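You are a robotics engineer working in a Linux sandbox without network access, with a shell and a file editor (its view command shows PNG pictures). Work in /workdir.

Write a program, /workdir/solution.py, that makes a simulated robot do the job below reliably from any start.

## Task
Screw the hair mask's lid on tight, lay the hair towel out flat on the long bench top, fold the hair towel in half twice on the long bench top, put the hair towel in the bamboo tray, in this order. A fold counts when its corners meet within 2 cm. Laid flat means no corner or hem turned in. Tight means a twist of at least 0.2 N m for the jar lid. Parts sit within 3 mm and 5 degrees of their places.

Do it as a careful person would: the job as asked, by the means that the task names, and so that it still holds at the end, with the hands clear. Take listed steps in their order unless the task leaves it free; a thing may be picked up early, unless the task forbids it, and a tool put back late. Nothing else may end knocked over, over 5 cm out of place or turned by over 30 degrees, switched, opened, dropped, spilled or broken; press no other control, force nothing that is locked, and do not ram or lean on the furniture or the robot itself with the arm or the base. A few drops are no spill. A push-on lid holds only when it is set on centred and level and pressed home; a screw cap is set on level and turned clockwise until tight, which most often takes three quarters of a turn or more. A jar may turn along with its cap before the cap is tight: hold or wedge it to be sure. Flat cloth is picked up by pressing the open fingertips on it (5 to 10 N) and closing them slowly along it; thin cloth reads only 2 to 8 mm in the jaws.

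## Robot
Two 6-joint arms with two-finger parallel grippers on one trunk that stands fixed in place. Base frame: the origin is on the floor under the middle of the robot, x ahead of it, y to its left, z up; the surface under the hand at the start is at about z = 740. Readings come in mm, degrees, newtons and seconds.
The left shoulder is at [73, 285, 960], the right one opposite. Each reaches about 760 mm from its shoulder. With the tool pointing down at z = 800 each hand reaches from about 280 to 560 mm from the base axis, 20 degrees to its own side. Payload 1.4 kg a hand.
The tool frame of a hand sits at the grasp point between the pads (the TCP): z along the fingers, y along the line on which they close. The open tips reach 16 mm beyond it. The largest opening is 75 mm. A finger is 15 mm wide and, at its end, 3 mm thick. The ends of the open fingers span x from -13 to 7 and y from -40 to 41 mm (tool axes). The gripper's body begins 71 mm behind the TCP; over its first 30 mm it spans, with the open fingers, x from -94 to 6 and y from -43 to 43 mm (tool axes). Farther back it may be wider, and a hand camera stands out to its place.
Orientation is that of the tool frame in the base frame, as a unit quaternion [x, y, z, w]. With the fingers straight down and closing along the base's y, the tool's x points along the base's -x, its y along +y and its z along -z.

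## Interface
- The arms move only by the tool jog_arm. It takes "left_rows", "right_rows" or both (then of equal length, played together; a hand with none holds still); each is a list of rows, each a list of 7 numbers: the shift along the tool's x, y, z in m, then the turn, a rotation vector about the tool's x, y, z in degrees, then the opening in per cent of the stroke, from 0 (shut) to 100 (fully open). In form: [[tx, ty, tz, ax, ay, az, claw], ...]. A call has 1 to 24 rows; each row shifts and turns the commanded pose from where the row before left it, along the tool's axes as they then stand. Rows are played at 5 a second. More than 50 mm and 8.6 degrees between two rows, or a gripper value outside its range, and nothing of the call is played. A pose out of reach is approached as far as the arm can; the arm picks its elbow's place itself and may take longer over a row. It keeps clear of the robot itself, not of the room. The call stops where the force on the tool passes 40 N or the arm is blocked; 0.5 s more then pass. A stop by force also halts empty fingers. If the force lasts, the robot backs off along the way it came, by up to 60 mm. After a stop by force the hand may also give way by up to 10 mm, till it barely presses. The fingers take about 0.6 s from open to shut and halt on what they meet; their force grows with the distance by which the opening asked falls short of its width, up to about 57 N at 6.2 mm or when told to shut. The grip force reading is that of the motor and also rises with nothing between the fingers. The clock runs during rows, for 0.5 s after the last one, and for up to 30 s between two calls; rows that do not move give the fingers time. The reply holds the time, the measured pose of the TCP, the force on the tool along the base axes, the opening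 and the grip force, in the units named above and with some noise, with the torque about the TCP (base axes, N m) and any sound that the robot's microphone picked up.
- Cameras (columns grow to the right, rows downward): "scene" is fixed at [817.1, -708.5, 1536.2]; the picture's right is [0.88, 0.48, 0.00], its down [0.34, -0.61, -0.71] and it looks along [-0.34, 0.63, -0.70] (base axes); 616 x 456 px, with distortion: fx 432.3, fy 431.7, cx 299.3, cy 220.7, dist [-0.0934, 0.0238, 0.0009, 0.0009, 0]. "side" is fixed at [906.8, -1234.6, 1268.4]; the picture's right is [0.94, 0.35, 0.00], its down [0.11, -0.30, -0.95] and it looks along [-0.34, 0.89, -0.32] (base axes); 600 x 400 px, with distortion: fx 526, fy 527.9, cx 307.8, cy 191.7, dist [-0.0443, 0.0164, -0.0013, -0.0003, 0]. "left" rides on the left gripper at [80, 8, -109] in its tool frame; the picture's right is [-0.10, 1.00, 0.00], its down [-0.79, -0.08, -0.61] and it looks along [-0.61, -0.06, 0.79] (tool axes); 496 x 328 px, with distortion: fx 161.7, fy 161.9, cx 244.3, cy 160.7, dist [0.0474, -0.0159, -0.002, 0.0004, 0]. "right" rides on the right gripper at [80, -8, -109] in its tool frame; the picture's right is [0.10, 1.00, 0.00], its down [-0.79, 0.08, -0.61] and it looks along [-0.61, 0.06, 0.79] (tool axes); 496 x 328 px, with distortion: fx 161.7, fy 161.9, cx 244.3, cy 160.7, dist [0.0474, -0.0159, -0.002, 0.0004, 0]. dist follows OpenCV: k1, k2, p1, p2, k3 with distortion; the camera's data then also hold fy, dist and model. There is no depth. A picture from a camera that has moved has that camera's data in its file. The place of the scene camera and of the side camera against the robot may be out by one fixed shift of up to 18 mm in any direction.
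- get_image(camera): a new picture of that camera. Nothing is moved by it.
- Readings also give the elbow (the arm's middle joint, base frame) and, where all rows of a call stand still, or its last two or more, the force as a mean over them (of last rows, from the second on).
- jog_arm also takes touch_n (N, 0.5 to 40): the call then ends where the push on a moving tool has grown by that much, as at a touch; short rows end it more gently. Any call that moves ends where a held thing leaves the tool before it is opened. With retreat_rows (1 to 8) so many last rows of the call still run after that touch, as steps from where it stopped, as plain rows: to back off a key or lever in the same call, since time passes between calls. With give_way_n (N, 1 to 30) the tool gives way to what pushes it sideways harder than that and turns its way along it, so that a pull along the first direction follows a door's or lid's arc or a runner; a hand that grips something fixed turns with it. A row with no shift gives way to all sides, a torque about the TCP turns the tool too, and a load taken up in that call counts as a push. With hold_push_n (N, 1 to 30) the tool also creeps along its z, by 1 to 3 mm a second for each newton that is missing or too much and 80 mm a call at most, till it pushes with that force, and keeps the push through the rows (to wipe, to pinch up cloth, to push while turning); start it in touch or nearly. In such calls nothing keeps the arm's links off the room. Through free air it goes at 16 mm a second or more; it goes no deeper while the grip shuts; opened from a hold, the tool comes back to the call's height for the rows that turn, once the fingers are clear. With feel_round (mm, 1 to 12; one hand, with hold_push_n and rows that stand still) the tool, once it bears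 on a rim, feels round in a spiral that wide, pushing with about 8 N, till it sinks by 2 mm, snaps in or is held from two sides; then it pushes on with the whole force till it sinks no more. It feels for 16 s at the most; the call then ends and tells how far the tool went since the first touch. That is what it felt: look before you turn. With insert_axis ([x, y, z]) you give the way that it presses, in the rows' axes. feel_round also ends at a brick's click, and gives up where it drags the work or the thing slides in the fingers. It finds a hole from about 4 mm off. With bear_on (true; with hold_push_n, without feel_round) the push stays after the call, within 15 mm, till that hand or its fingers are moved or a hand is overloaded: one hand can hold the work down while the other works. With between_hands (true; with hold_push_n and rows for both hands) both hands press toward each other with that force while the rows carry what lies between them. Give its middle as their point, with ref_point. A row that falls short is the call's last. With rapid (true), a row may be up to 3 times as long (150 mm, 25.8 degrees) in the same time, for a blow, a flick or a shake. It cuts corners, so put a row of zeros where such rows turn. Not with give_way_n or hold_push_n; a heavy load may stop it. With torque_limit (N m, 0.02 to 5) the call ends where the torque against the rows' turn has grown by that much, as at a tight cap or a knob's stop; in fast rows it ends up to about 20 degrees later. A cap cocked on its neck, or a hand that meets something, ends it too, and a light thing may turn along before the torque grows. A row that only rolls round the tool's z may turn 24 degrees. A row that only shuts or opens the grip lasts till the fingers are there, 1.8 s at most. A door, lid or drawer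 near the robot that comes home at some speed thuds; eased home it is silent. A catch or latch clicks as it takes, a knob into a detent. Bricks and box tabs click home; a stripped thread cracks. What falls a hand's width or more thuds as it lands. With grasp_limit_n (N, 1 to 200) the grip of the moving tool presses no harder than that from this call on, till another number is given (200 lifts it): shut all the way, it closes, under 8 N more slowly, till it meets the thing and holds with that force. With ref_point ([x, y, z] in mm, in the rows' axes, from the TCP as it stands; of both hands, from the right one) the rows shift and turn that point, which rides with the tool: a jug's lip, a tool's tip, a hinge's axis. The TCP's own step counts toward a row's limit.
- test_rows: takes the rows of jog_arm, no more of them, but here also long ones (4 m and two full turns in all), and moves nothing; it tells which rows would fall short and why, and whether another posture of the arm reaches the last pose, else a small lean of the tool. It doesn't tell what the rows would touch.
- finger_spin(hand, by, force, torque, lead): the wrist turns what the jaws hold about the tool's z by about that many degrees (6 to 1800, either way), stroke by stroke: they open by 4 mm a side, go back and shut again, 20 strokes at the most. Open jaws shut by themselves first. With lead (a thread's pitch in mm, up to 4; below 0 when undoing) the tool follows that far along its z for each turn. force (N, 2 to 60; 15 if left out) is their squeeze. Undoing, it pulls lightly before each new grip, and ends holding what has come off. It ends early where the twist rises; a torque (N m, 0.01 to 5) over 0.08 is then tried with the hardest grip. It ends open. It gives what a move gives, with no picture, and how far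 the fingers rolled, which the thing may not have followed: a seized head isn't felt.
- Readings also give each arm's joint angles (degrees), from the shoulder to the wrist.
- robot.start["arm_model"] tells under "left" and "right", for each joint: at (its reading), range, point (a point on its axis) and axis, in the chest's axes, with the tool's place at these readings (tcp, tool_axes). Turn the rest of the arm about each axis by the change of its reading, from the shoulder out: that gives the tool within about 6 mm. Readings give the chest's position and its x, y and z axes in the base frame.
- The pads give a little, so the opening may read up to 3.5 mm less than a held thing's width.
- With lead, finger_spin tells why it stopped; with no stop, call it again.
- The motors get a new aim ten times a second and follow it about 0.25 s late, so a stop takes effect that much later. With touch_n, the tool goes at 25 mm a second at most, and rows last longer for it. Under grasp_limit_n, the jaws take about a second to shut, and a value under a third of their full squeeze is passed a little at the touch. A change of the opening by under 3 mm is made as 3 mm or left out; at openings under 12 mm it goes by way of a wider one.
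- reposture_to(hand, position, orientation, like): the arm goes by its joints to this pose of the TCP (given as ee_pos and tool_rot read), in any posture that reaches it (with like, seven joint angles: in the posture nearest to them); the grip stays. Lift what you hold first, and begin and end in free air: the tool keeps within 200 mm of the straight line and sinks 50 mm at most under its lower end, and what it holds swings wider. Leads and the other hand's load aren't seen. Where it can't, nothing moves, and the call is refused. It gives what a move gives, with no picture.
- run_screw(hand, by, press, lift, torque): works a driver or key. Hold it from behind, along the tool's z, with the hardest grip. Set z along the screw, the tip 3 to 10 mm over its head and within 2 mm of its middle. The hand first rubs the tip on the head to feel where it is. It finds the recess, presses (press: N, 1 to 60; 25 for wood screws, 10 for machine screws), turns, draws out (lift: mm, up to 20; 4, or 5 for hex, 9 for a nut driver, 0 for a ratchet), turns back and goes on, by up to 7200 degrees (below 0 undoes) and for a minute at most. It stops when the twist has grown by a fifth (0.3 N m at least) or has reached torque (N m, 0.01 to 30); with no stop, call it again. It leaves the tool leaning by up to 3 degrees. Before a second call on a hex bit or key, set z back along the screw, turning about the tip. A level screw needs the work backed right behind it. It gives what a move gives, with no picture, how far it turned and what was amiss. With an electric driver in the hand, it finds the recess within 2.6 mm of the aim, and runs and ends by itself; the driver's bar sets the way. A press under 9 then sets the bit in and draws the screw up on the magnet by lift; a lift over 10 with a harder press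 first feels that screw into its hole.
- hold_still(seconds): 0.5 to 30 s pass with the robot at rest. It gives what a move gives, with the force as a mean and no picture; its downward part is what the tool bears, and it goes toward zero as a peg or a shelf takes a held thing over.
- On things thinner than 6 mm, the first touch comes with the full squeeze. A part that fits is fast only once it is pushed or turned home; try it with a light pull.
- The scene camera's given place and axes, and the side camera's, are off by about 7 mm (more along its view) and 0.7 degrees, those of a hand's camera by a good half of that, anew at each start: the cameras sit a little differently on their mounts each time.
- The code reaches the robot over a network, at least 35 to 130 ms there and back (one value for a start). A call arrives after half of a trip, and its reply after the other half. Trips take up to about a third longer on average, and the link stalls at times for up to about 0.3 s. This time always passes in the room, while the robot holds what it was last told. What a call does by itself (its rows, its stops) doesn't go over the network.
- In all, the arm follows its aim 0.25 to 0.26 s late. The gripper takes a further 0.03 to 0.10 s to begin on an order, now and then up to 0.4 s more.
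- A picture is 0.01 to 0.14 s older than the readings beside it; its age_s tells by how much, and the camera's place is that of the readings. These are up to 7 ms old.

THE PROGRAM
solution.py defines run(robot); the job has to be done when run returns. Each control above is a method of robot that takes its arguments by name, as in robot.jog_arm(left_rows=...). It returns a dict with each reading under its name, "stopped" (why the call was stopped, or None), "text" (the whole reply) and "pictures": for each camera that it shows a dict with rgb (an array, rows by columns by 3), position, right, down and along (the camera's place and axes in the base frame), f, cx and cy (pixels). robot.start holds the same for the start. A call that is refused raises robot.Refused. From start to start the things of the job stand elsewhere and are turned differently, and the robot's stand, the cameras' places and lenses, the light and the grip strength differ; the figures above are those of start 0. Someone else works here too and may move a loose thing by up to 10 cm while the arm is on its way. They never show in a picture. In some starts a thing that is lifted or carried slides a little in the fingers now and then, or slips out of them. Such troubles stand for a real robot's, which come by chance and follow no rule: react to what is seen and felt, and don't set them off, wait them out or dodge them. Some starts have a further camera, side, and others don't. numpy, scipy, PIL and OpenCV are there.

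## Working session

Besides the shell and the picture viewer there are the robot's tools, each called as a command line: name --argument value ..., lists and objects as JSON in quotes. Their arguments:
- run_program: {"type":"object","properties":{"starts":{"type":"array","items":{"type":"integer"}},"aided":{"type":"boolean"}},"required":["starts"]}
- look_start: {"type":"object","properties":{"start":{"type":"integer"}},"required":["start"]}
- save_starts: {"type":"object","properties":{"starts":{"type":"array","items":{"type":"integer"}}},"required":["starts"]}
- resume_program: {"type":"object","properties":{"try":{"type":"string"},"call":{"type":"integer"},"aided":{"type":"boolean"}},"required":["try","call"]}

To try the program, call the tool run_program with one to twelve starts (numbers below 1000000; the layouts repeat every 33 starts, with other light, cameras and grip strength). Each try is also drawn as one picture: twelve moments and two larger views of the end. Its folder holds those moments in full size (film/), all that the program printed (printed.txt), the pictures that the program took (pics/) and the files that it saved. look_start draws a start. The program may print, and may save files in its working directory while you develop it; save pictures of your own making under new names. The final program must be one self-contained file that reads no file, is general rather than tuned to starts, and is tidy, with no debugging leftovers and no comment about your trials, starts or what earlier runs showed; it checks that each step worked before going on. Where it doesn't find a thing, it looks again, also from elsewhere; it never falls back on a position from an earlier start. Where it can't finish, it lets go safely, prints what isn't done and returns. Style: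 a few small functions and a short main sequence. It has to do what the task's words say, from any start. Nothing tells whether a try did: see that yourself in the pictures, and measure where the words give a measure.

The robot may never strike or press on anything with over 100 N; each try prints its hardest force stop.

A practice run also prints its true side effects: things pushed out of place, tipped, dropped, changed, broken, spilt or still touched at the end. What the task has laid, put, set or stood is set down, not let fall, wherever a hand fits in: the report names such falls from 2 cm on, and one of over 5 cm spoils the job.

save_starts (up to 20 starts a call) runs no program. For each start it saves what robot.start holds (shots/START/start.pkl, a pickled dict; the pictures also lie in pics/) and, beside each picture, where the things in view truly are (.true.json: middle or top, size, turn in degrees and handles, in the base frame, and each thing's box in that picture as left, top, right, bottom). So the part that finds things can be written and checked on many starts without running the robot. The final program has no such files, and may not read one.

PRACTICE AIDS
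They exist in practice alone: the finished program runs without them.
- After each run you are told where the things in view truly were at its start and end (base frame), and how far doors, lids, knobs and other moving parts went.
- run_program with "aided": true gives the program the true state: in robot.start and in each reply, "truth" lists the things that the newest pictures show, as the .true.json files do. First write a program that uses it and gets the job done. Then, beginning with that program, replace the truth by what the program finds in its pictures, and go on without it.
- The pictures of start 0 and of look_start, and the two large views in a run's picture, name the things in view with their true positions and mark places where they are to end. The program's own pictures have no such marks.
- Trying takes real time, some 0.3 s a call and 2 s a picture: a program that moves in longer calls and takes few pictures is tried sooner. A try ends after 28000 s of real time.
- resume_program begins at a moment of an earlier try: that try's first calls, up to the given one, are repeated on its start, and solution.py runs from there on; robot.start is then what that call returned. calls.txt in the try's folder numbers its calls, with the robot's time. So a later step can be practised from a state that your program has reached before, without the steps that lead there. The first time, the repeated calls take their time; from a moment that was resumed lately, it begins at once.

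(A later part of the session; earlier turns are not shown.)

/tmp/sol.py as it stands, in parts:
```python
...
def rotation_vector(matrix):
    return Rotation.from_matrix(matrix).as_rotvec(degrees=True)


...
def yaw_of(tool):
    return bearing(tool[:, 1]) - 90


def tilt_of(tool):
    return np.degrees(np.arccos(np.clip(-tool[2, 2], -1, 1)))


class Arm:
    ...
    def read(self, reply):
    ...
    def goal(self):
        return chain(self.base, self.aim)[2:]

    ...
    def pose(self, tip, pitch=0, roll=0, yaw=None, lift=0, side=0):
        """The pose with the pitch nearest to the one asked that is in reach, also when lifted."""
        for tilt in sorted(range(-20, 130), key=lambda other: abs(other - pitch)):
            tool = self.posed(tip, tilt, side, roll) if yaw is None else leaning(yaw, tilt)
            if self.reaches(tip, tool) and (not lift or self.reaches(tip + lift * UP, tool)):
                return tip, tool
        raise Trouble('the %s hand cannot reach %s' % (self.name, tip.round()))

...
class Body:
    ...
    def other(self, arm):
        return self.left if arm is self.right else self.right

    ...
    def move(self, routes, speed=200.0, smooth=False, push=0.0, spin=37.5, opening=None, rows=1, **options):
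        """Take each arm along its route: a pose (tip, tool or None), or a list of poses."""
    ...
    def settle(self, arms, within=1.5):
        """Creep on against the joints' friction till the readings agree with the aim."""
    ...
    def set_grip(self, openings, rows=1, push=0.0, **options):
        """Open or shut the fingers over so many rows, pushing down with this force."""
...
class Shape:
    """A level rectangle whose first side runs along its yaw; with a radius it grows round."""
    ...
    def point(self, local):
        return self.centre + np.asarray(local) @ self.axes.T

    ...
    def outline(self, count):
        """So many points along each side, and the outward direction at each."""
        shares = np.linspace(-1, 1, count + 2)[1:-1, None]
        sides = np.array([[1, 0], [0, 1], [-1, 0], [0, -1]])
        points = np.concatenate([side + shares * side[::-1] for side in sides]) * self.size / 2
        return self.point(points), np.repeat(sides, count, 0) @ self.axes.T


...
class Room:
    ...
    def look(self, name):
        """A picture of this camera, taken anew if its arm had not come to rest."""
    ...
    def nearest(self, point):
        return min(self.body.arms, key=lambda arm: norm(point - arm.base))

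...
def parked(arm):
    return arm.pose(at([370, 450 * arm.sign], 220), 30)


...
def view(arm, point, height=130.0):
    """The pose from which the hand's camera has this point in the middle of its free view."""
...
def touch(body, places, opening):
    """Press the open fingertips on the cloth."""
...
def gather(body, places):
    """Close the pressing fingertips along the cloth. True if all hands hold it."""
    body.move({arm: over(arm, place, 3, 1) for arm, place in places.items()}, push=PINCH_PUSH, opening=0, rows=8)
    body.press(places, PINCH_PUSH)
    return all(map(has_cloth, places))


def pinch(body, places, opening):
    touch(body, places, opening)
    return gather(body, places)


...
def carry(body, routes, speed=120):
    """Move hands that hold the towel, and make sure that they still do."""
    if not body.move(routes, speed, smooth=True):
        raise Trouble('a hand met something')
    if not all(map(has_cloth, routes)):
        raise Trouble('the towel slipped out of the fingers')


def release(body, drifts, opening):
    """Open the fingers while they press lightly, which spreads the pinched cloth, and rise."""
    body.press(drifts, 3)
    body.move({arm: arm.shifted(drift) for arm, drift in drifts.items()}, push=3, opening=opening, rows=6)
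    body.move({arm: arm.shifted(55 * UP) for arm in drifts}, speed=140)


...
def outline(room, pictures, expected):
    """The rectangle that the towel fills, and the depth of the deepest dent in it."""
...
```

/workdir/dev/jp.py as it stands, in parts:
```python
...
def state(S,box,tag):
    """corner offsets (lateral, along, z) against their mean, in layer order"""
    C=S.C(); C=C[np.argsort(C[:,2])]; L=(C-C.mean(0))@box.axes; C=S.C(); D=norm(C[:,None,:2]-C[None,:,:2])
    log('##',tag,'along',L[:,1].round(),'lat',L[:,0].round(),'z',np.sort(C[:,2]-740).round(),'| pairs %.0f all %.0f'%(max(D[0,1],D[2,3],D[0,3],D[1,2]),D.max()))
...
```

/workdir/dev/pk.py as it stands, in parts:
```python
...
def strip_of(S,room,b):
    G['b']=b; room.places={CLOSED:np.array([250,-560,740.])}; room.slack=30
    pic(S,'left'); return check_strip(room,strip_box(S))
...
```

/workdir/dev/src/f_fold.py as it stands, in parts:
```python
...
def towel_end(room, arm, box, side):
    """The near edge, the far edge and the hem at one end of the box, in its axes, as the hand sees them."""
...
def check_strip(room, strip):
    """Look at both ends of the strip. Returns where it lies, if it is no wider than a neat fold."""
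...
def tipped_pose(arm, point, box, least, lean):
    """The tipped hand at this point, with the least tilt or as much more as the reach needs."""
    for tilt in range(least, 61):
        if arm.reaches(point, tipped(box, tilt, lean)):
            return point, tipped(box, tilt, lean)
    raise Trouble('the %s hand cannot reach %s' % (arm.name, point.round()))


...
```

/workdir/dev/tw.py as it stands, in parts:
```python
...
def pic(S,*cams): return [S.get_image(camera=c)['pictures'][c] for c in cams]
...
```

```bash
cd /workdir/dev; cat tw.py; cat jp.py | head -120
```

```text
from jp import *
import copy
def P(*x): return np.array(x,float)
def boot(robot,fresh=False):
    """Room, from a cached survey where there is one"""
    S=Spy(robot); G['S']=S
    f='/workdir/dev/cache/%d.pkl'%startno()
    if not S.start.get('pictures') or 'left' not in S.start['pictures'] or 'right' not in S.start['pictures'] or 'left_ee_pos' not in S.start:
        r=S.hold_still(seconds=0.5); S.start=dict(r,pictures={c:S.get_image(camera=c)['pictures'][c] for c in ('scene','left','right')})
    room=Room(S)
    if os.path.exists(f) and not fresh:
        D=pickle.load(open(f,'rb'))
        for a in room.body.arms: a.offset=D['off'][a.name]
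        room.body.update(room.body.reply)
        for a in room.body.arms: a.rest()
        for n,c in room.cameras.items(): c.error,c.wood,c.light=D['cam'][n]
        for k in('bench','tray','board','heap'): setattr(room,k,Shape(*D[k]))
    else:
        room.survey(); save(room)
    return S,room,room.body
def save(room):
    D=dict(off={a.name:a.offset for a in room.body.arms},cam={n:(c.error,c.wood,c.light) for n,c in room.cameras.items()})
    for k in('bench','tray','board','heap'): s=getattr(room,k); D[k]=(s.centre,s.yaw,s.size,s.height)
    pickle.dump(D,open('/workdir/dev/cache/%d.pkl'%startno(),'wb'))
def pic(S,*cams): return [S.get_image(camera=c)['pictures'][c] for c in cams]
def ends(S):
    """corners as far-left, far-right, near-left, near-right of a roughly flat towel"""
    C=S.C(); pairs=sorted([(0,3),(1,2)],key=lambda p:-C[list(p),0].sum())
    return [k for p in pairs for k in sorted(p,key=lambda k:-C[k,1])]
def tpinch(b,T,opening=37,push=7,rows=8,h=50):
    """T: arm->(point,tool)"""
    for a in T: a.grip=opening
    b.move({a:(at(p,h),R) for a,(p,R) in T.items()})
    b.move({a:(p+UP*(8*np.sin(np.radians(tilt_of(R)))+5),R) for a,(p,R) in T.items()},speed=100)
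    b.settle(list(T))
    b.set_grip({a:opening for a in T},2,push); b.set_grip({a:0 for a in T},rows,push)
def guard(job):
    def run(robot):
        try: job(*boot(robot))
        except Exception:
            import traceback; log('ERROR',*[l.strip()[-90:] for l in traceback.format_exc().split('\n') if 'File' in l or ': ' in l][-4:])
    return run
def runno(): return int(os.getcwd().split('/')[-1].split('_')[0])
def cbox(S,yaw):
    C=S.C(); return boxed(C,yaw)
def pairs(S,box,tag):
    """long-fold corner offsets in the box's frame: top minus bottom"""
    C=S.C(); out=[]
    for i,j in ((0,1),(2,3)):
        lo,hi=sorted((i,j),key=lambda k:C[k,2]); out.append('%s z%.0f'%(((C[hi]-C[lo])@box.axes).round(),C[hi,2]-740))
    t=S.truth['hair towel']; log(tag,'[%d]'%S.n,*out,'open',t['lies_open'],'top',t['top_z']-740)
def side_places(room,box,v):
    """pinch places on the short hems, v from the middle, by each hand's own picture"""
    b=room.body; out={}
    b.move({a:view(a,box.point([0,200*a.sign]),200) for a in b.arms})
    for a in b.arms:
        pt=Patch(room,[room.look(a.name)],box.point([0,200*a.sign]),200,4)
        L=(pt.points-box.centre)@box.axes; end=L[:,1]*a.sign; m=end>np.percentile(end,99)-60
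        lo,hi=L[m,0].min(),L[m,0].max(); mid=(lo+hi)/2; u=end[abs(L[:,0]-mid-v)<10].max()
        C=(G['S'].C()-box.centre)@box.axes; C=C[C[:,1]*a.sign>0]
        log('side',a.name,'%.0f %.0f u %.0f'%(lo,hi,u),'true',np.sort(C[:,0]).round(),C[:,1].round())
        out[a]=box.point([mid+v,(u-27)*a.sign])
    return out
def tsheet(S,yaw=15):
    """true frame of a flat towel"""
    C=S.C(); u=(C[0]+C[1]-C[2]-C[3]); u=u*np.sign(u[1]); return Shape(C.mean(0),bearing(u)-90,(WIDTH,LENGTH))
def way(b,box,half,yaw,*stops):
    return {a:[a.pose(at(box.point([x,half*a.sign]),h),0,yaw=yaw) for x,h in stops] for a in b.arms}
def loc(S,box,tag):
    L=np.c_[(S.C()-box.centre)@box.axes,S.C()[:,2]-740]; log(tag,'[%d]'%S.n,' '.join('(%d,%d,%d)'%tuple(c.round()) for c in L),'top',S.truth['hair towel']['top_z']-740,'tips',*[np.r_[(a.tip-box.centre)@box.axes,a.tip[2]-740,a.gap].round() for a in G['b'].arms])
def rolled(a,p,yaw,pitch=0): return a.pose(p,pitch,np.clip(wrap(yaw-bearing(p-a.base)),-100,100))
def way(b,box,half,yaw,*stops):
    return {a:[rolled(a,at(box.point([x,half*a.sign]),h),yaw) for x,h in stops] for a in b.arms}
def end_corners(room,a,box):
    """the two corners at this hand's end, by its own picture, in the box's frame"""
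    p=room.look(a.name); pt=Patch(room,[p],box.point([0,200*a.sign]),200,4)
    L=(pt.points-box.centre)@box.axes*[1,a.sign]; end=np.percentile(L[:,1],99.5); m=L[:,1]>end-40
    lo,hi=np.percentile(L[m,0],[0.3,99.7]); mid=(lo+hi)/2
    side=[L[(abs(L[:,0]-mid-k*50)<15),1].max() for k in(-1,1)]
    C=(G['S'].C()-box.centre)@box.axes; C=C[C[:,1]*a.sign>0]
    log('  end',a.name,'%.0f %.0f mid %.1f u'%(lo,hi,mid),np.round(side),'true',np.sort(C[:,0]).round(),C[:,1].round())
    return mid,np.mean(side)
def rolled(a,p,yaw,pitch=0):
    """jaws across the yaw as nearly as the roll allows"""
    for tilt in sorted(range(-20,90),key=lambda t:abs(t-pitch)):
        roll=0
        for _ in range(4): roll=np.clip(roll+wrap(yaw-yaw_of(a.posed(p,tilt,0,roll))),-111,111)
        tool=a.posed(p,tilt,0,roll)
        if a.reaches(p,tool): return p,tool
    raise Trouble('no reach %s'%p)
def way(b,box,half,*stops):
    return {a:[rolled(a,at(box.point([x,half*a.sign]),h),box.yaw-90*a.sign) for x,h in stops] for a in b.arms}
def swung(b,box,half,tools,*stops):
    out={}
    for a in b.arms:
        out[a]=[]
        for x,h,lean in stops:
            p=at(box.point([x,half*a.sign]),h)
            for extra in range(0,60,2):
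                tool=rotation(-(lean+extra)*box.axes[:,1])@tools[a]
                if a.reaches(p,tool): break
            else: raise Trouble('no reach %s %s'%(a.name,(x,h,lean)))
            out[a].append((p,tool))
    return out
def swing1(a,box,tool,axis,*stops):
    """stops: x,y,h,lean about the box's axis"""
    out=[]
    for x,y,h,lean in stops:
        p=at(box.point([x,y]),h)
        for extra in range(0,60,2):
            t=rotation(lean*box.axes[:,axis]); t=rotation(-extra*(t@tool)[:,1])@t@tool
            if a.reaches(p,t): break
        else: raise Trouble('no reach %s %s'%(a.name,(x,y,h,lean)))
        if extra: log('  extra',extra,x,y,h)
        out.append((p,t))
    return {a:out}
def strip_box(S):
    C=S.C(); u=(C[0]+C[1]-C[2]-C[3]); u=u*np.sign(u[1]); yaw=bearing(u)-90
    return Shape(C.mean(0)-62*heading(yaw),yaw,(124,LENGTH))
def seen(room,a,box,tag=''):
    pt=Patch(room,[room.look(a.name)],box.centre,260,6); L=(pt.points-box.centre)@box.axes
    m=abs(L[:,0])<30; c=abs(L[:,1])<60
    log('  seen',tag,'u',L[m,1].min().round(),L[m,1].max().round(),'v',L[c,0].min().round(),L[c,0].max().round()); return (L[c,0].min()+L[c,0].max())/2,(L[m,1].min()+L[m,1].max())/2
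def leaned(arm, point, tool, toward, least=0):
    for lean in range(least, 75, 2):
        turned = rotation(lean * np.cross(toward, UP)) @ tool
        if arm.reaches(point, turned): return point, turned
    raise Trouble('no reach %s'%point)
def low_look(S,room,box,tag):
    """left hand looks at the open end from low down"""
    b=room.body; a=b.left; a.grip=75
    b.move({b.right:parked(b.right),a:a.pose(at(box.point([30,150]),90),20,yaw=box.yaw-90)})
    b.move({a:a.pose(at(box.point([30,140]),25),42,yaw=box.yaw-90)}); pic(S,'left'); LOC(box,tag)
    b.move({a:a.pose(at(box.point([30,150]),90),20,yaw=box.yaw-90)})
from dv import *
import dv
N={JAR:'hair mask jar',LID:'jar lid',CLOSED:'hair mask jar'}
G={}
def ERR(t,s): return None if s is None or s is False else (s-G['S'].T(N[t]))[:2]
def REL(tag,a,t):
    S=G['S']; T=S.truth[N[t]]; log(tag,t.name,'gap',a.gap,'obj-tip',S.T(N[t])-a.tip,'tilt',T['tilt'],'tip',a.tip-[0,0,740],'miss',a.tip-a.goal()[0])
dv.ERR=ERR; dv.REL=REL
def LJ(tag,a,more=''):
    S=G['S']; j,l=S.truth['hair mask jar'],S.truth['jar lid']
    log(tag,'[%d]'%S.n,'lid-jar',S.T('jar lid')-S.T('hair mask jar'),'tilts',l['tilt'],j['tilt'],'yaws',l['yaw'],j['yaw'],'jar-tip',(j['centre']-a.tip)[:2],'tip',a.tip-[0,0,740],'roll %.1f'%a.q[5],'Tz %.2f'%a.torque[2],'gap',a.gap,more)
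dv.LJ=LJ
def NEAR(p):
    C=G['S'].C(); i=norm((C-p)[:,:2]).argmin(); return 'corner %d off %s z %.0f'%(i,(C[i]-p)[:2],C[i,2]-740)
def TW(tag): G['S'].tw(tag)
dv.NEAR=NEAR; dv.TW=TW
dv.G=G
def LOC(box,tag):
    S=G['S']; L=np.c_[(S.C()-box.centre)@box.axes,S.C()[:,2]-740]
    log('   ',tag,'[%d]'%S.n,' '.join('(%d,%d,%d)'%tuple(c.round()) for c in L),'top',S.truth['hair towel']['top_z']-740,'tips',*[np.r_[(a.tip-box.centre)@box.axes,a.tip[2]-740,a.gap].round() for a in G['b'].arms if a.tip[2]<940 or a.grip==0])
def PAIRS(box):
    C=G['S'].C()[:,:2]; D=norm(C[:,None]-C[None]); log('    PAIRS 01 %.0f 23 %.0f | 03 %.0f 12 %.0f | all %.0f'%(D[0,1],D[2,3],D[0,3],D[1,2],D.max()),'open',G['S'].truth['hair towel']['lies_open'])
def PIC(a): G['S'].get_image(camera=a.name)
def TRAYERR(t):
    T=G['S'].truth.get('bamboo tray')
    return None if t is None or T is None else np.r_[(t.centre-T['centre'])[:2],wrap(t.yaw-T['yaw'],90)]
dv.LOC,dv.PAIRS,dv.PIC,dv.TRAYERR=LOC,PAIRS,PIC,TRAYERR
def state(S,box,tag):
    """corner offsets (lateral, along, z) against their mean, in layer order"""
    C=S.C(); C=C[np.argsort(C[:,2])]; L=(C-C.mean(0))@box.axes; C=S.C(); D=norm(C[:,None,:2]-C[None,:,:2])
    log('##',tag,'along',L[:,1].round(),'lat',L[:,0].round(),'z',np.sort(C[:,2]-740).round(),'| pairs %.0f all %.0f'%(max(D[0,1],D[2,3],D[0,3],D[1,2]),D.max()))
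dv.state=state
```

```bash
cd /workdir; cat >> dev/pk.py <<'EOF'
def shift_top(room,strip,side=1,by=14,jaws=38,inx=13,iny=25,lift=45,back=0,push=7):
    b=room.body; places={}; S=G['S']
    b.move({a:view(a,strip.point([40,a.sign*(LENGTH/2-30)]),110) for a in b.arms})
    for a in b.arms:
        near,far,hem=towel_end(room,a,strip,a.sign); log('  end',a.name,'%.0f %.0f %.0f'%(near,far,hem))
        places[a]=(strip.point([far-inx,hem-a.sign*iny]),strip.yaw,-jaws/2*a.sign*strip.axes[:,1])
    LOC(strip,'before'); touch(b,places,jaws); LOC(strip,'touch'); ok=gather(b,places); LOC(strip,'pinched'); pic(S,'left','right')
    base={a:a.goal() for a in b.arms}
    def way(*st): return {a:[a.pose(at(base[a][0]+x*strip.axes[:,0]+side*y*strip.axes[:,1],h),round(tilt_of(base[a][1])),yaw=yaw_of(base[a][1])) for x,y,h in st] for a in b.arms}
    b.move(way((-2,0,20),(-lift**2/200-2,0,lift+10)),speed=60); LOC(strip,'lifted'); pic(S,'left','right')
    b.move(way((-lift**2/200-2,by+back,lift+10)),speed=40); b.settle(b.arms); LOC(strip,'shifted')
    b.move(way((-2,by,22),(0,by,10)),speed=50); b.settle(b.arms); LOC(strip,'lowered')
    release(b,{a:jaws/2*a.sign*strip.axes[:,1] for a in b.arms},jaws); LOC(strip,'released'); pic(S,'left','right')
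EOF
cat > solution.py <<'EOF'
import sys; sys.path.insert(0,'/workdir/dev')
from pk import *
@guard
def run(S,room,b):
    strip=strip_of(S,room,b)
    shift_top(room,strip)
    strip=check_strip(room,strip)
EOF
```

```text
(no output)
```

resume_program --try "runs/051_start13" --call 133 --aided true

```text
start 13: the program ran to its end; ended at 223 s after 40 calls; force stops 0; side effects: none; picture: runs/095_start13/film.png
truly, at the start (base frame, mm): hair mask jar middle [363.0, -487.0, 768.0], turned 156.0 degrees; jar lid middle [368.0, -353.0, 753.0], turned -7.0 degrees; hair towel middle [632.0, -355.0, 760.0], its own corners [[559.0, -262.0, 743.0], [686.0, -261.0, 743.0], [757.0, -326.0, 752.0], [597.0, -461.0, 750.0]], 28% lying open; long bench top top [635.0, 135.0, 740.0], turned -90.0 degrees; towel basket top [472.0, 290.0, 745.0], turned -104.0 degrees; jar board middle [343.0, -277.0, 744.0], turned -111.0 degrees; bamboo tray middle [472.0, 290.0, 755.0], turned -104.0 degrees
truly, at the end (base frame, mm): hair mask jar middle [363.0, -487.0, 768.0], turned 156.0 degrees; jar lid middle [368.0, -354.0, 753.0], turned -7.0 degrees; hair towel middle [490.0, -138.0, 746.0], its own corners [[497.0, 91.0, 743.0], [504.0, 86.0, 749.0], [599.0, -336.0, 751.0], [595.0, -334.0, 743.0]], 51% lying open; long bench top top [635.0, 135.0, 740.0], turned -90.0 degrees; towel basket top [472.0, 290.0, 745.0], turned -104.0 degrees; jar board middle [343.0, -277.0, 744.0], turned -111.0 degrees; bamboo tray middle [472.0, 290.0, 755.0], turned -104.0 degrees
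```

```bash
cd /workdir; grep -v sway runs/095_start13/log.txt | cut -c1-200 | tail -22
```

```text
  strip end left -77 58 hem 212 width 134
  strip end right -65 66 hem -222 width 131
    the first fold [8] (58,219,3) (66,214,6) (60,-218,13) (64,-215,5) top 23.0 tips [  8. 182. 145.  22.] [   8. -189.  147.   22.]
    PAIRS 01 9 23 6 | 03 433 12 432 | all 436 open 0.51
  end left -58 85 205
  end right -43 67 -215
    before [11] (66,222,3) (73,218,6) (59,-214,13) (64,-211,5) top 23.0 tips [ 53. 173. 109.  22.] [  50. -191.  104.   22.]
    touch [17] (67,224,3) (74,219,4) (60,-215,4) (65,-211,2) top 23.0 tips [ 70. 181.   3.  38.] [  53. -191.    6.   38.]
pinch [('left', 4.2, 9), ('right', 0.0, 8)]
    pinched [19] (69,214,3) (75,192,3) (62,-207,9) (64,-205,3) top 30.0 tips [ 71. 169.   3.   4.] [  55. -180.    7.    0.]
    lifted [22] (66,219,3) (58,180,29) (62,-211,10) (61,-205,3) top 60.0 tips [ 58. 167.  47.   4.] [  39. -175.   47.    0.]
    shifted [28] (67,220,3) (59,186,38) (66,-206,11) (64,-203,3) top 69.0 tips [ 59. 175.  56.   4.] [  43. -157.   55.    0.]
    lowered [32] (67,223,3) (72,194,9) (70,-207,11) (67,-204,3) top 24.0 tips [ 71. 175.  10.   4.] [  55. -157.   10.    0.]
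    released [35] (66,229,3) (71,222,9) (70,-210,11) (67,-207,3) top 18.0 tips [ 72. 198.  59.  38.] [  58. -175.   64.   38.]
  strip end left -71 65 hem 220 width 136
  strip end right -61 74 hem -214 width 135
    the first fold [40] (66,229,3) (71,222,9) (70,-210,11) (67,-207,3) top 18.0 tips [  8. 182. 148.  38.] [  11. -188.  144.   38.]
    PAIRS 01 9 23 4 | 03 436 12 433 | all 439 open 0.51
```

```bash
cd /workdir; cat dev/last.py; ls runs/095_start13/pics | tail -20; python dev/last.py 095 10 4
```

```text
import cv2,glob,numpy as np,sys
# last.py RUN n cols: the last n pictures -> /tmp/s.png
fs=sorted(glob.glob('/workdir/runs/%s*/pics/*.png'%sys.argv[1]),key=lambda f:int(f.split('/')[-1].split('_')[0])); n=int(sys.argv[2]); c=int(sys.argv[3]); ims=[]
for f in fs[-n:]:
    im=cv2.resize(cv2.imread(f),(496,328)); cv2.putText(im,f.split('/')[-1],(4,14),0,0.5,(0,255,255),1); ims.append(im)
while len(ims)%c: ims.append(0*ims[0])
cv2.imwrite('/tmp/s.png',np.vstack([np.hstack(ims[i:i+c]) for i in range(0,len(ims),c)]))
170_left.json
170_left.png
171_right.json
171_right.png
181_left.json
181_left.png
182_right.json
182_right.png
184_left.json
184_left.png
185_right.json
185_right.png
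198_left.json
198_left.png
199_right.json
199_right.png
201_left.json
201_left.png
202_right.json
202_right.png
```

View /tmp/s.png

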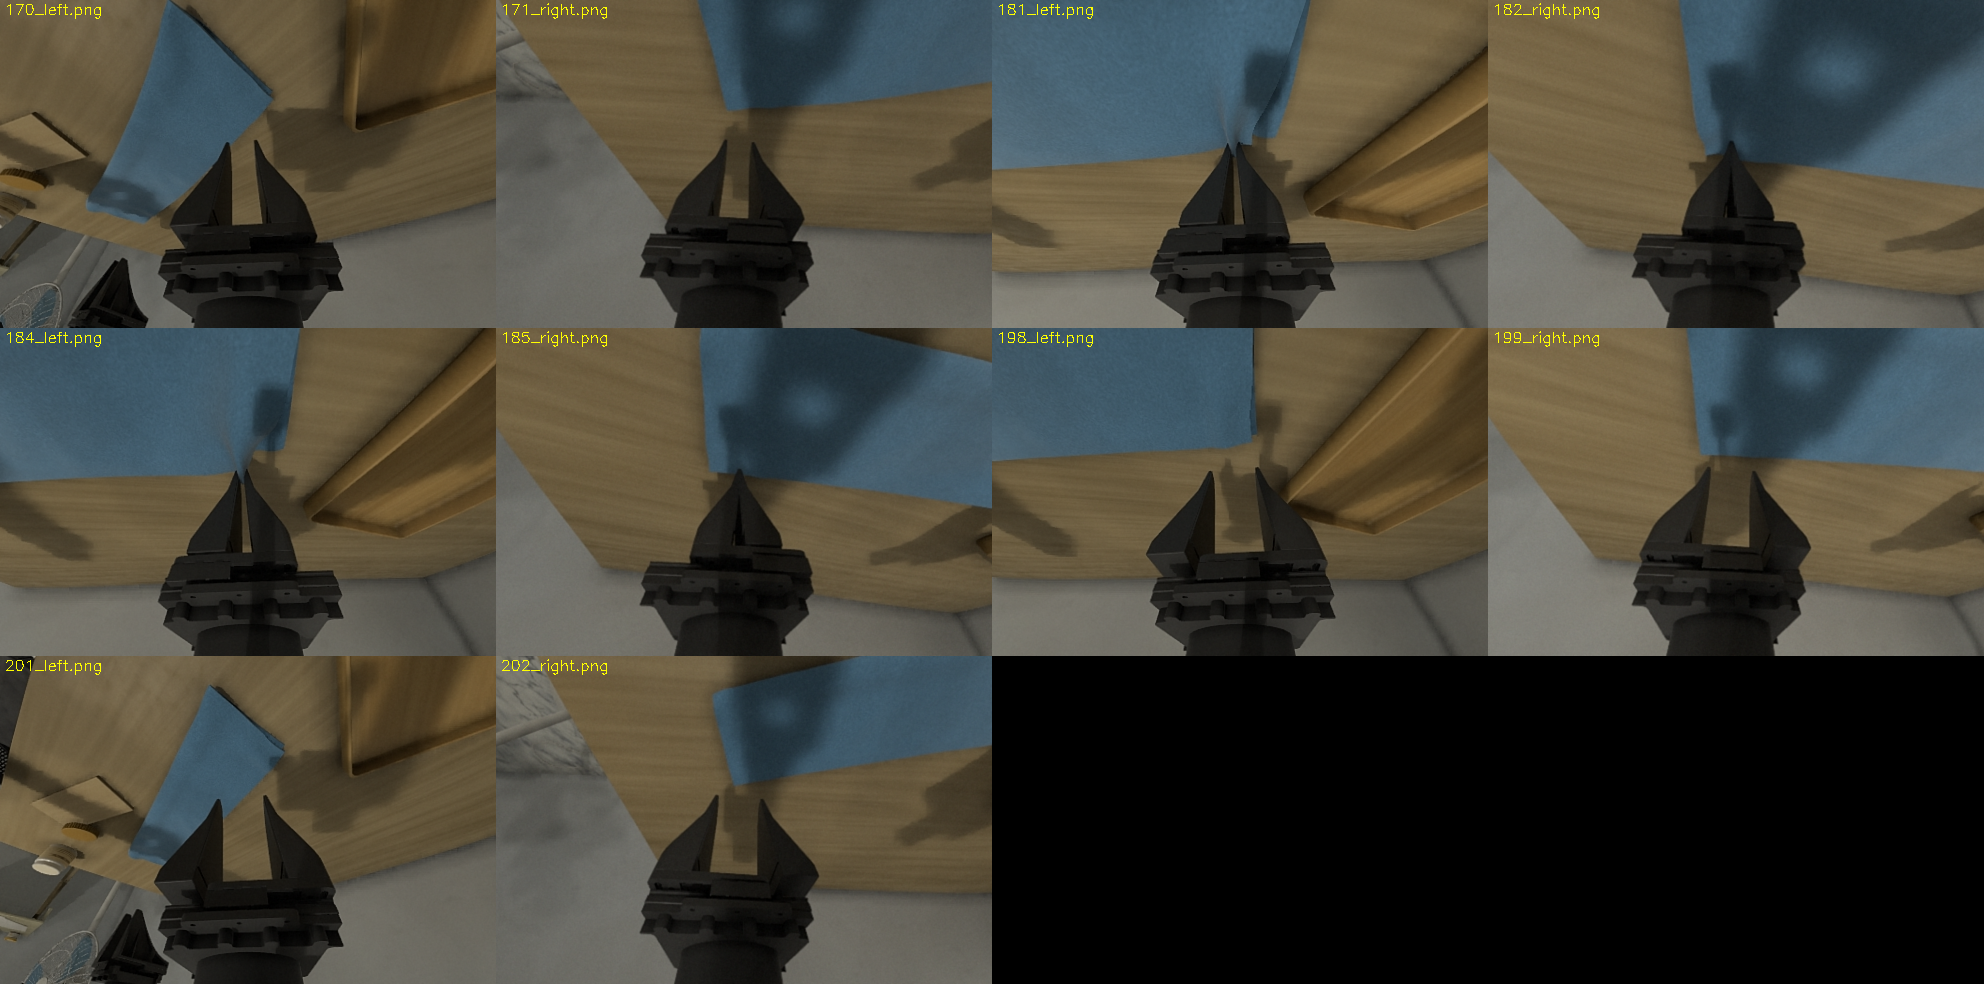

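```bash
cd /workdir; python - <<'EOF'
s=open('dev/pk.py').read()
s=s.replace("b.move({a:view(a,strip.point([40,a.sign*(LENGTH/2-30)]),110) for a in b.arms})\n    for a in b.arms:\n        near,far,hem=towel_end(room,a,strip,a.sign)","b.move({a:a.pose(at(strip.point([15,a.sign*(LENGTH/2-25)]),75),0,yaw=strip.yaw) for a in b.arms})\n    for a in b.arms:\n        near,far,hem=towel_end(room,a,strip,a.sign)")
open('dev/pk.py','w').write(s)
EOF
cat > solution.py <<'EOF'
import sys; sys.path.insert(0,'/workdir/dev')
from pk import *
@guard
def run(S,room,b):
    strip=strip_of(S,room,b)
    shift_top(room,strip,by=18,jaws=44,inx=20,iny=36,lift=55,back=6)
    strip=check_strip(room,strip)
EOF
```

```text
(no output)
```

resume_program --try "runs/051_start13" --call 133 --aided true

```text
start 13: the program ran to its end; ended at 225 s after 42 calls; force stops 0; side effects: none; picture: runs/096_start13/film.png
truly, at the start (base frame, mm): hair mask jar middle [363.0, -487.0, 768.0], turned 156.0 degrees; jar lid middle [368.0, -353.0, 753.0], turned -7.0 degrees; hair towel middle [632.0, -355.0, 760.0], its own corners [[559.0, -262.0, 743.0], [686.0, -261.0, 743.0], [757.0, -326.0, 752.0], [597.0, -461.0, 750.0]], 28% lying open; long bench top top [635.0, 135.0, 740.0], turned -90.0 degrees; towel basket top [472.0, 290.0, 745.0], turned -104.0 degrees; jar board middle [343.0, -277.0, 744.0], turned -111.0 degrees; bamboo tray middle [472.0, 290.0, 755.0], turned -104.0 degrees
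truly, at the end (base frame, mm): hair mask jar middle [363.0, -487.0, 768.0], turned 156.0 degrees; jar lid middle [368.0, -354.0, 753.0], turned -7.0 degrees; hair towel middle [486.0, -123.0, 747.0], its own corners [[506.0, 92.0, 743.0], [504.0, 89.0, 749.0], [588.0, -311.0, 751.0], [589.0, -305.0, 743.0]], 50% lying open; long bench top top [635.0, 135.0, 740.0], turned -90.0 degrees; towel basket top [472.0, 290.0, 745.0], turned -104.0 degrees; jar board middle [343.0, -277.0, 744.0], turned -111.0 degrees; bamboo tray middle [472.0, 290.0, 755.0], turned -104.0 degrees
```

```bash
cd /workdir; grep -v sway runs/096_start13/log.txt | cut -c1-200 | tail -16;  python dev/last.py 096 8 4
```

```text
    the first fold [8] (58,219,3) (66,214,6) (60,-218,13) (64,-215,5) top 23.0 tips [  8. 182. 145.  22.] [   8. -189.  147.   22.]
    PAIRS 01 9 23 6 | 03 433 12 432 | all 436 open 0.51
  end left -65 68 215
  end right -65 68 -213
    before [11] (66,222,3) (73,218,6) (59,-214,13) (64,-211,5) top 23.0 tips [ 15. 194.  73.  22.] [  13. -192.   73.   22.]
    touch [17] (65,224,2) (72,218,5) (59,-214,8) (65,-210,2) top 23.0 tips [ 45. 180.   3.  44.] [  49. -176.    6.   44.]
pinch [('left', 8.0, 4), ('right', 8.2, 6)]
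    pinched [19] (71,188,2) (75,182,4) (61,-184,8) (67,-181,3) top 26.0 tips [ 46. 165.   3.   8.] [  50. -161.    7.    8.]
    lifted [22] (59,171,48) (58,174,58) (47,-166,43) (50,-156,35) top 82.0 tips [ 30. 156.  63.   8.] [  31. -152.   56.    8.]
    shifted [29] (60,193,52) (59,195,62) (46,-144,51) (50,-135,43) top 86.0 tips [ 30. 179.  65.   8.] [  31. -130.   65.    8.]
    lowered [34] (77,191,3) (76,192,10) (63,-153,8) (67,-152,3) top 33.0 tips [ 48. 175.  11.   8.] [  47. -136.    9.    8.]
    released [37] (75,228,3) (72,225,9) (65,-183,11) (67,-178,3) top 17.0 tips [ 47. 202.  59.  44.] [  53. -157.   62.   44.]
  strip end left -63 66 hem 227 width 129
  strip end right -62 71 hem -185 width 133
    the first fold [42] (75,228,3) (72,225,9) (65,-183,11) (67,-178,3) top 17.0 tips [  7. 181. 147.  44.] [  10. -188.  143.   44.]
    PAIRS 01 4 23 6 | 03 406 12 409 | all 411 open 0.5
```

View /tmp/s.png

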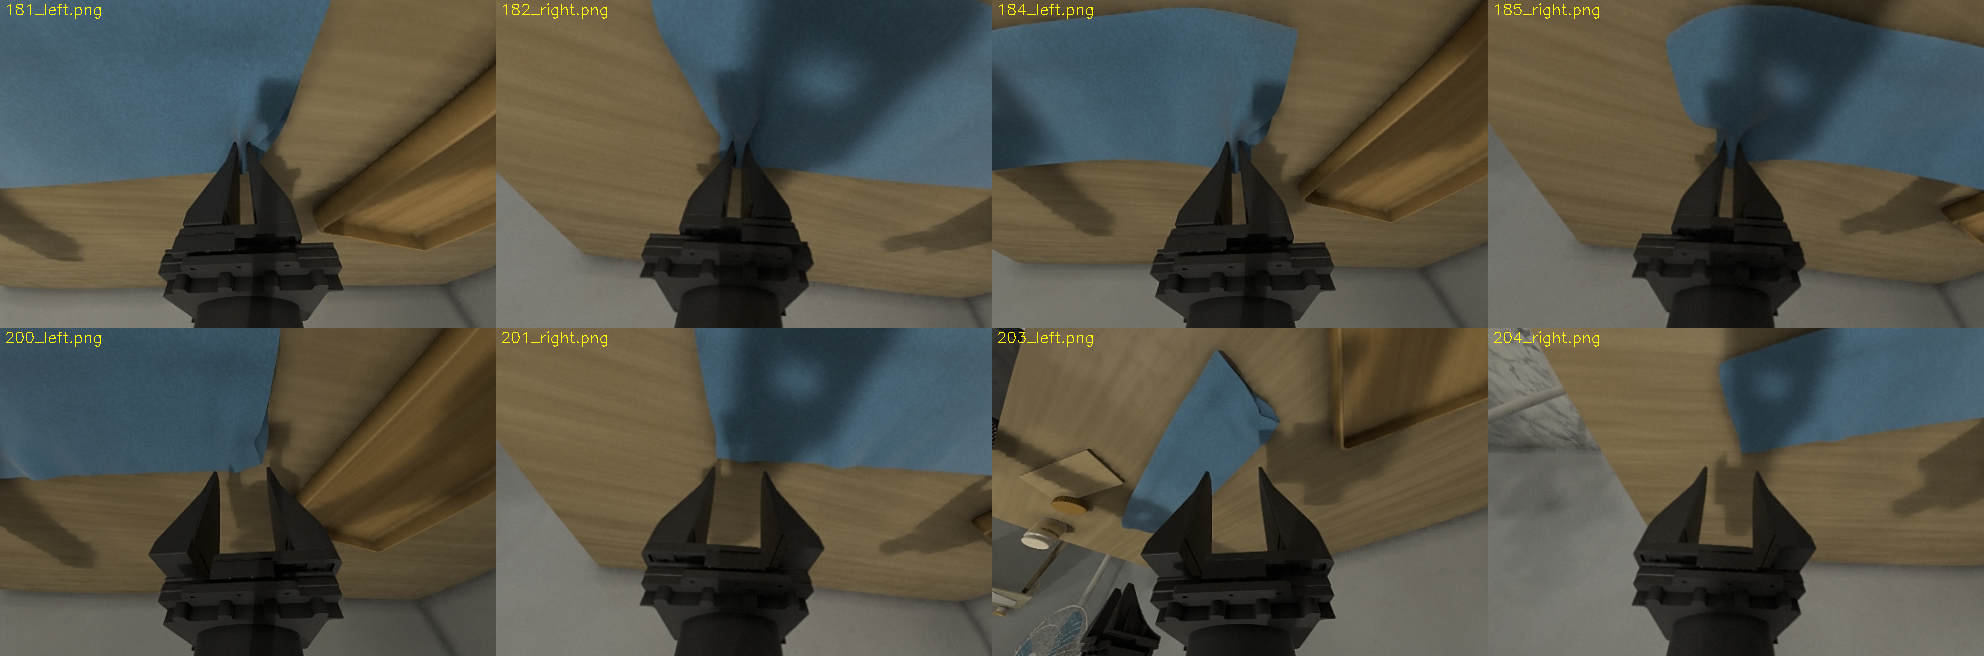

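```bash
cd /workdir; cat >> dev/pk.py <<'EOF'
def midfold2(S,room,strip,side=1,opening=60,end=-40,x=0,lean=45,off=0,tag='mid2'):
    b=room.body; arm=room.nearest(strip.centre); al=side*strip.axes[:,1]
    b.move({b.other(arm):parked(b.other(arm))})
    LOC(strip,'before'); mid=((S.C().mean(0)-strip.centre)@strip.axes)[1]
    pinch(b,{arm:(strip.point([x,mid+off]),strip.yaw,np.zeros(3))},opening); LOC(strip,'pinched'); pic(S,arm.name)
    start,tool=arm.goal(); t0=round(tilt_of(tool))
    def way(*st): return {arm:[tipped_pose(arm,at(start+(y+end)*al,h),strip,t0,-side*l) for y,h,l in st]}
    carry(b,way((-end,60,0),(-end,150,0),(-end,240,0))); LOC(strip,'up'); pic(S,arm.name)
    carry(b,way((250,240,25))); LOC(strip,'out'); log('tilt',tilt_of(arm.tool),rotation_vector(arm.tool@tool.T)@strip.axes); pic(S,arm.name,b.other(arm).name)
    b.move(way((240,212,25),(150,175,lean-5)),speed=100); LOC(strip,'touched'); pic(S,arm.name)
    b.move(way((90,112,lean),(25,35,lean),(0,20,lean)),speed=100); b.settle([arm]); LOC(strip,'over'); pic(S,arm.name)
    b.set_grip({arm:30},4)
    p,t=arm.goal(); b.move({arm:(p-55*t[:,2],t)},speed=100)
    place=Shape(start+(end+100)*al,strip.yaw,(131,218))
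    b.move({arm:view(arm,place.centre,200)})
    box=outline(room,[room.look(arm.name)],place)[0]; log('box',box.size,(box.centre-place.centre)@place.axes,box.yaw-place.yaw); LOC(box,'laid'); state(S,box,tag)
    return box
EOF
cat > solution.py <<'EOF'
import sys; sys.path.insert(0,'/workdir/dev')
from pk import *
@guard
def run(S,room,b):
    midfold2(S,room,strip_of(S,room,b))
EOF
```

```text
(no output)
```

resume_program --try "runs/051_start13" --call 133 --aided true

```text
start 13: the program ran to its end; ended at 230 s after 31 calls; force stops 0; side effects: hair towel is still touched; picture: runs/097_start13/film.png
truly, at the start (base frame, mm): hair mask jar middle [363.0, -487.0, 768.0], turned 156.0 degrees; jar lid middle [368.0, -353.0, 753.0], turned -7.0 degrees; hair towel middle [632.0, -355.0, 760.0], its own corners [[559.0, -262.0, 743.0], [686.0, -261.0, 743.0], [757.0, -326.0, 752.0], [597.0, -461.0, 750.0]], 28% lying open; long bench top top [635.0, 135.0, 740.0], turned -90.0 degrees; towel basket top [472.0, 290.0, 745.0], turned -104.0 degrees; jar board middle [343.0, -277.0, 744.0], turned -111.0 degrees; bamboo tray middle [472.0, 290.0, 755.0], turned -104.0 degrees
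truly, at the end (base frame, mm): hair mask jar middle [363.0, -487.0, 768.0], turned 156.0 degrees; jar lid middle [368.0, -354.0, 753.0], turned -7.0 degrees; hair towel middle [486.0, -96.0, 753.0], its own corners [[516.0, 24.0, 748.0], [518.0, 22.0, 758.0], [545.0, 2.0, 743.0], [520.0, 21.0, 743.0]], 28% lying open; long bench top top [635.0, 135.0, 740.0], turned -90.0 degrees; towel basket top [472.0, 290.0, 745.0], turned -104.0 degrees; jar board middle [343.0, -277.0, 744.0], turned -111.0 degrees; bamboo tray middle [472.0, 290.0, 755.0], turned -104.0 degrees
```

```bash
cd /workdir; grep -v sway runs/097_start13/log.txt | cut -c1-200 | tail -16;  python dev/last.py 097 8 4
```

```text
  strip end left -77 58 hem 212 width 134
  strip end right -65 66 hem -222 width 131
    the first fold [8] (58,219,3) (66,214,6) (60,-218,13) (64,-215,5) top 23.0 tips [  8. 182. 145.  22.] [   8. -189.  147.   22.]
    PAIRS 01 9 23 6 | 03 433 12 432 | all 436 open 0.51
    before [9] (66,222,3) (73,218,6) (59,-214,13) (64,-211,5) top 23.0 tips [   8. -184.  147.   22.]
pinch [('right', 8.4, 0)]
    pinched [17] (65,195,3) (71,191,6) (58,-191,14) (65,-189,6) top 42.0 tips [2. 3. 6. 8.]
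    up [19] (101,17,51) (107,18,65) (117,-15,70) (104,-5,54) top 275.0 tips [  1.   7. 232.   8.]
    out [21] (94,208,43) (100,210,60) (98,165,56) (91,189,42) top 264.0 tips [  2. 211. 230.   8.]
tilt 25.777912986300844 [ 23.2 -11.3]
    touched [24] (79,192,10) (82,193,18) (85,138,3) (77,173,3) top 181.0 tips [  4. 110. 161.   8.]
    over [29] (69,159,8) (70,156,18) (93,131,3) (72,155,3) top 38.0 tips [  0. -36.  21.   8.]
ERROR File "solution.py", line 5, in run File "/workdir/dev/pk.py", line 171, in midfold2 File "/workdir/dev/src/a_core.py", line 286, in move dv.Trouble: the right hand cannot reach [ 500. -220.  799
```

View /tmp/s.png

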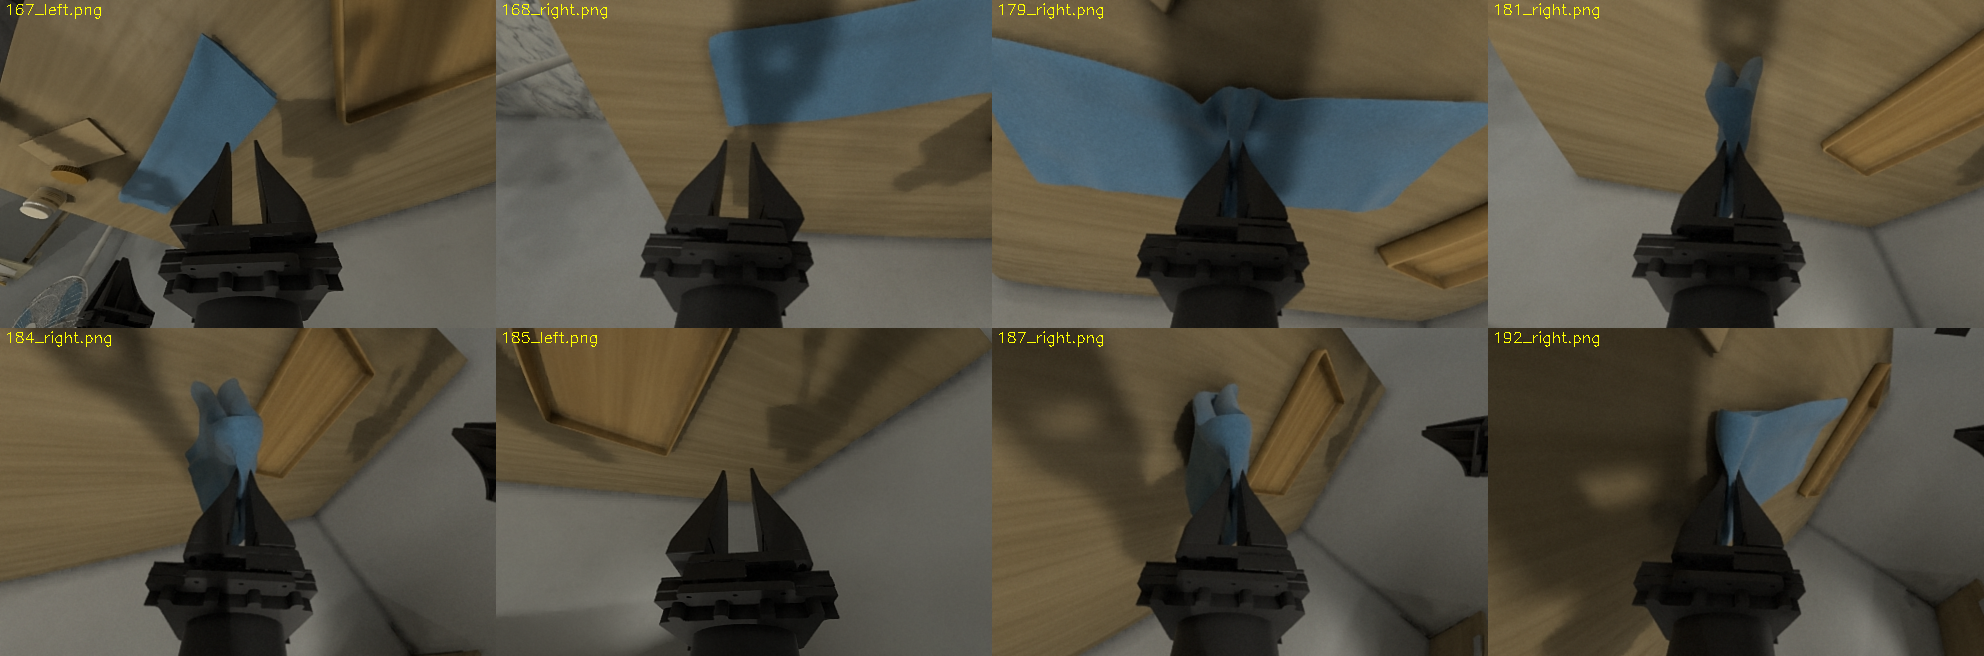

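```bash
cd /workdir; python - <<'EOF'
import re,glob,numpy as np
seen=set()
for f in sorted(glob.glob('runs/*/log.txt')):
    for l in open(f):
        if 'the first fold [' in l:
            C=np.array([list(map(int,m)) for m in re.findall(r'\((-?\d+),(-?\d+),(-?\d+)\)',l)][:4],float)
            L=C[C[:,1]>0]; R=C[C[:,1]<0]
            if len(L)!=2: continue
            L=L[np.argsort(L[:,2])]; R=R[np.argsort(R[:,2])]
            dl,dr=L[1]-L[0],R[1]-R[0]
            key=(f.split('/')[1].split('_')[1],tuple((dl[:2]/3).round()),tuple((dr[:2]/3).round()))
            if key in seen: continue
            seen.add(key)
            print(f.split('/')[1],'lat',dl[0],dr[0],'along',dl[1],dr[1],'pred %.1f'%(-(dl[0]-dr[0])*0.3),'len %.0f'%(L[0,1]-R[0,1]))
EOF
grep -v sway runs/078_start48/log.txt | grep -A22 FOLD1 | cut -c1-170; grep -n "FLAT\|FOLD1" runs/051_start13/log.txt runs/078*/log.txt runs/063*/log.txt
```

```text
FOLD1 310
  end right -71 68 hem -217
    touch [315] (71,218,9) (69,219,3) (49,-214,7) (56,-214,13) top 18.0 tips [  18. -206.    6.   60.]
    down [316] (71,218,9) (69,219,3) (49,-214,7) (56,-214,13) top 18.0 tips [  17. -206.    5.   60.]
   STOP 320 stopped in row 6 (right hand): the held thing left the tool; the commanded pose 
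    straddled [322] (73,206,10) (71,208,3) (36,-192,18) (28,-194,43) top 43.0 tips [  18. -184.    7.    8.]
  plan right tilt 2 drag 80 inside 50
  dest -43 93 hem 212
    up [325] (85,209,10) (81,210,3) (35,35,144) (27,43,169) top 169.0 tips [ 15.  33. 132.   7.]
  dest -41 96 hem 211
    up [327] (85,209,10) (81,210,3) (61,104,103) (55,113,127) top 127.0 tips [ 44. 100.  93.   7.]
    over [328] (85,210,10) (82,211,3) (64,170,34) (56,179,57) top 57.0 tips [ 49. 167.  22.   7.]
CHECK after the second fold [149.3 241.3] dent 17 at [-4.2  1.5] -1.9
    after the second fold [332] (53,111,9) (50,114,3) (37,84,23) (47,113,15) top 36.0 tips [-21.  -5. 191.  50.]
    PAIRS 01 4 23 31 | 03 6 12 33 | all 33 open 0.28
  end left -88 53 hem 108
    touch [341] (54,111,9) (50,114,3) (40,85,24) (48,113,15) top 35.0 tips [-25.  90.   5.  75.]
    down [342] (54,111,9) (50,114,3) (39,86,24) (48,113,15) top 35.0 tips [-25.  91.   2.  75.]
    straddled [347] (35,106,8) (30,107,3) (36,77,34) (36,97,18) top 41.0 tips [-26.  61.   6.  12.]
    up [348] (32,61,210) (26,61,198) (36,30,236) (37,47,225) top 245.0 tips [-29.  17. 213.  11.]
  bench way [-50.  90.] [34, 30, 30, 30, 30, 30, 30, 30, 30]
    over [354] (52,98,13) (45,99,3) (55,68,45) (56,84,31) top 54.0 tips [-5. 57. 18. 11.]
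CHECK on the bench [149.6 234.4] dent 17 at [ -6.1 -12. ] 0.0
runs/051_start13/log.txt:18:FOLD1 51
runs/078_start48/log.txt:113:FLAT 267
runs/078_start48/log.txt:146:FOLD1 310
runs/078_start52/log.txt:135:FLAT 308
runs/078_start52/log.txt:165:FOLD1 338
runs/078_start54/log.txt:103:FLAT 240
runs/078_start54/log.txt:139:FOLD1 291
runs/063_start40/log.txt:65:FLAT 235
runs/063_start40/log.txt:77:FOLD1 261
runs/063_start40/log.txt:161:FLAT 489
runs/063_start40/log.txt:172:FOLD1 513
runs/063_start41/log.txt:68:FLAT 261
runs/063_start41/log.txt:80:FOLD1 296
runs/063_start41/log.txt:152:FLAT 494
runs/063_start41/log.txt:204:FLAT 665
runs/063_start41/log.txt:255:FLAT 835
runs/063_start41/log.txt:268:FOLD1 869
runs/063_start42/log.txt:118:FLAT 443
runs/063_start42/log.txt:130:FOLD1 478
runs/063_start42/log.txt:197:FLAT 670
runs/063_start42/log.txt:216:FOLD1 718
runs/063_start42/log.txt:324:FLAT 1021
runs/063_start42/log.txt:335:FOLD1 1045
runs/063_start42/log.txt:430:FLAT 1342
runs/063_start42/log.txt:448:FOLD1 1394
runs/063_start44/log.txt:78:FLAT 285
runs/063_start44/log.txt:89:FOLD1 308
runs/063_start47/log.txt:64:FLAT 262
runs/063_start47/log.txt:76:FOLD1 289
runs/063_start47/log.txt:141:FLAT 463
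runs/063_start47/log.txt:153:FOLD1 494Traceback (most recent call last):
  File "<stdin>", line 7, in <module>
IndexError: too many indices for array: array is 1-dimensional, but 2 were indexed
```

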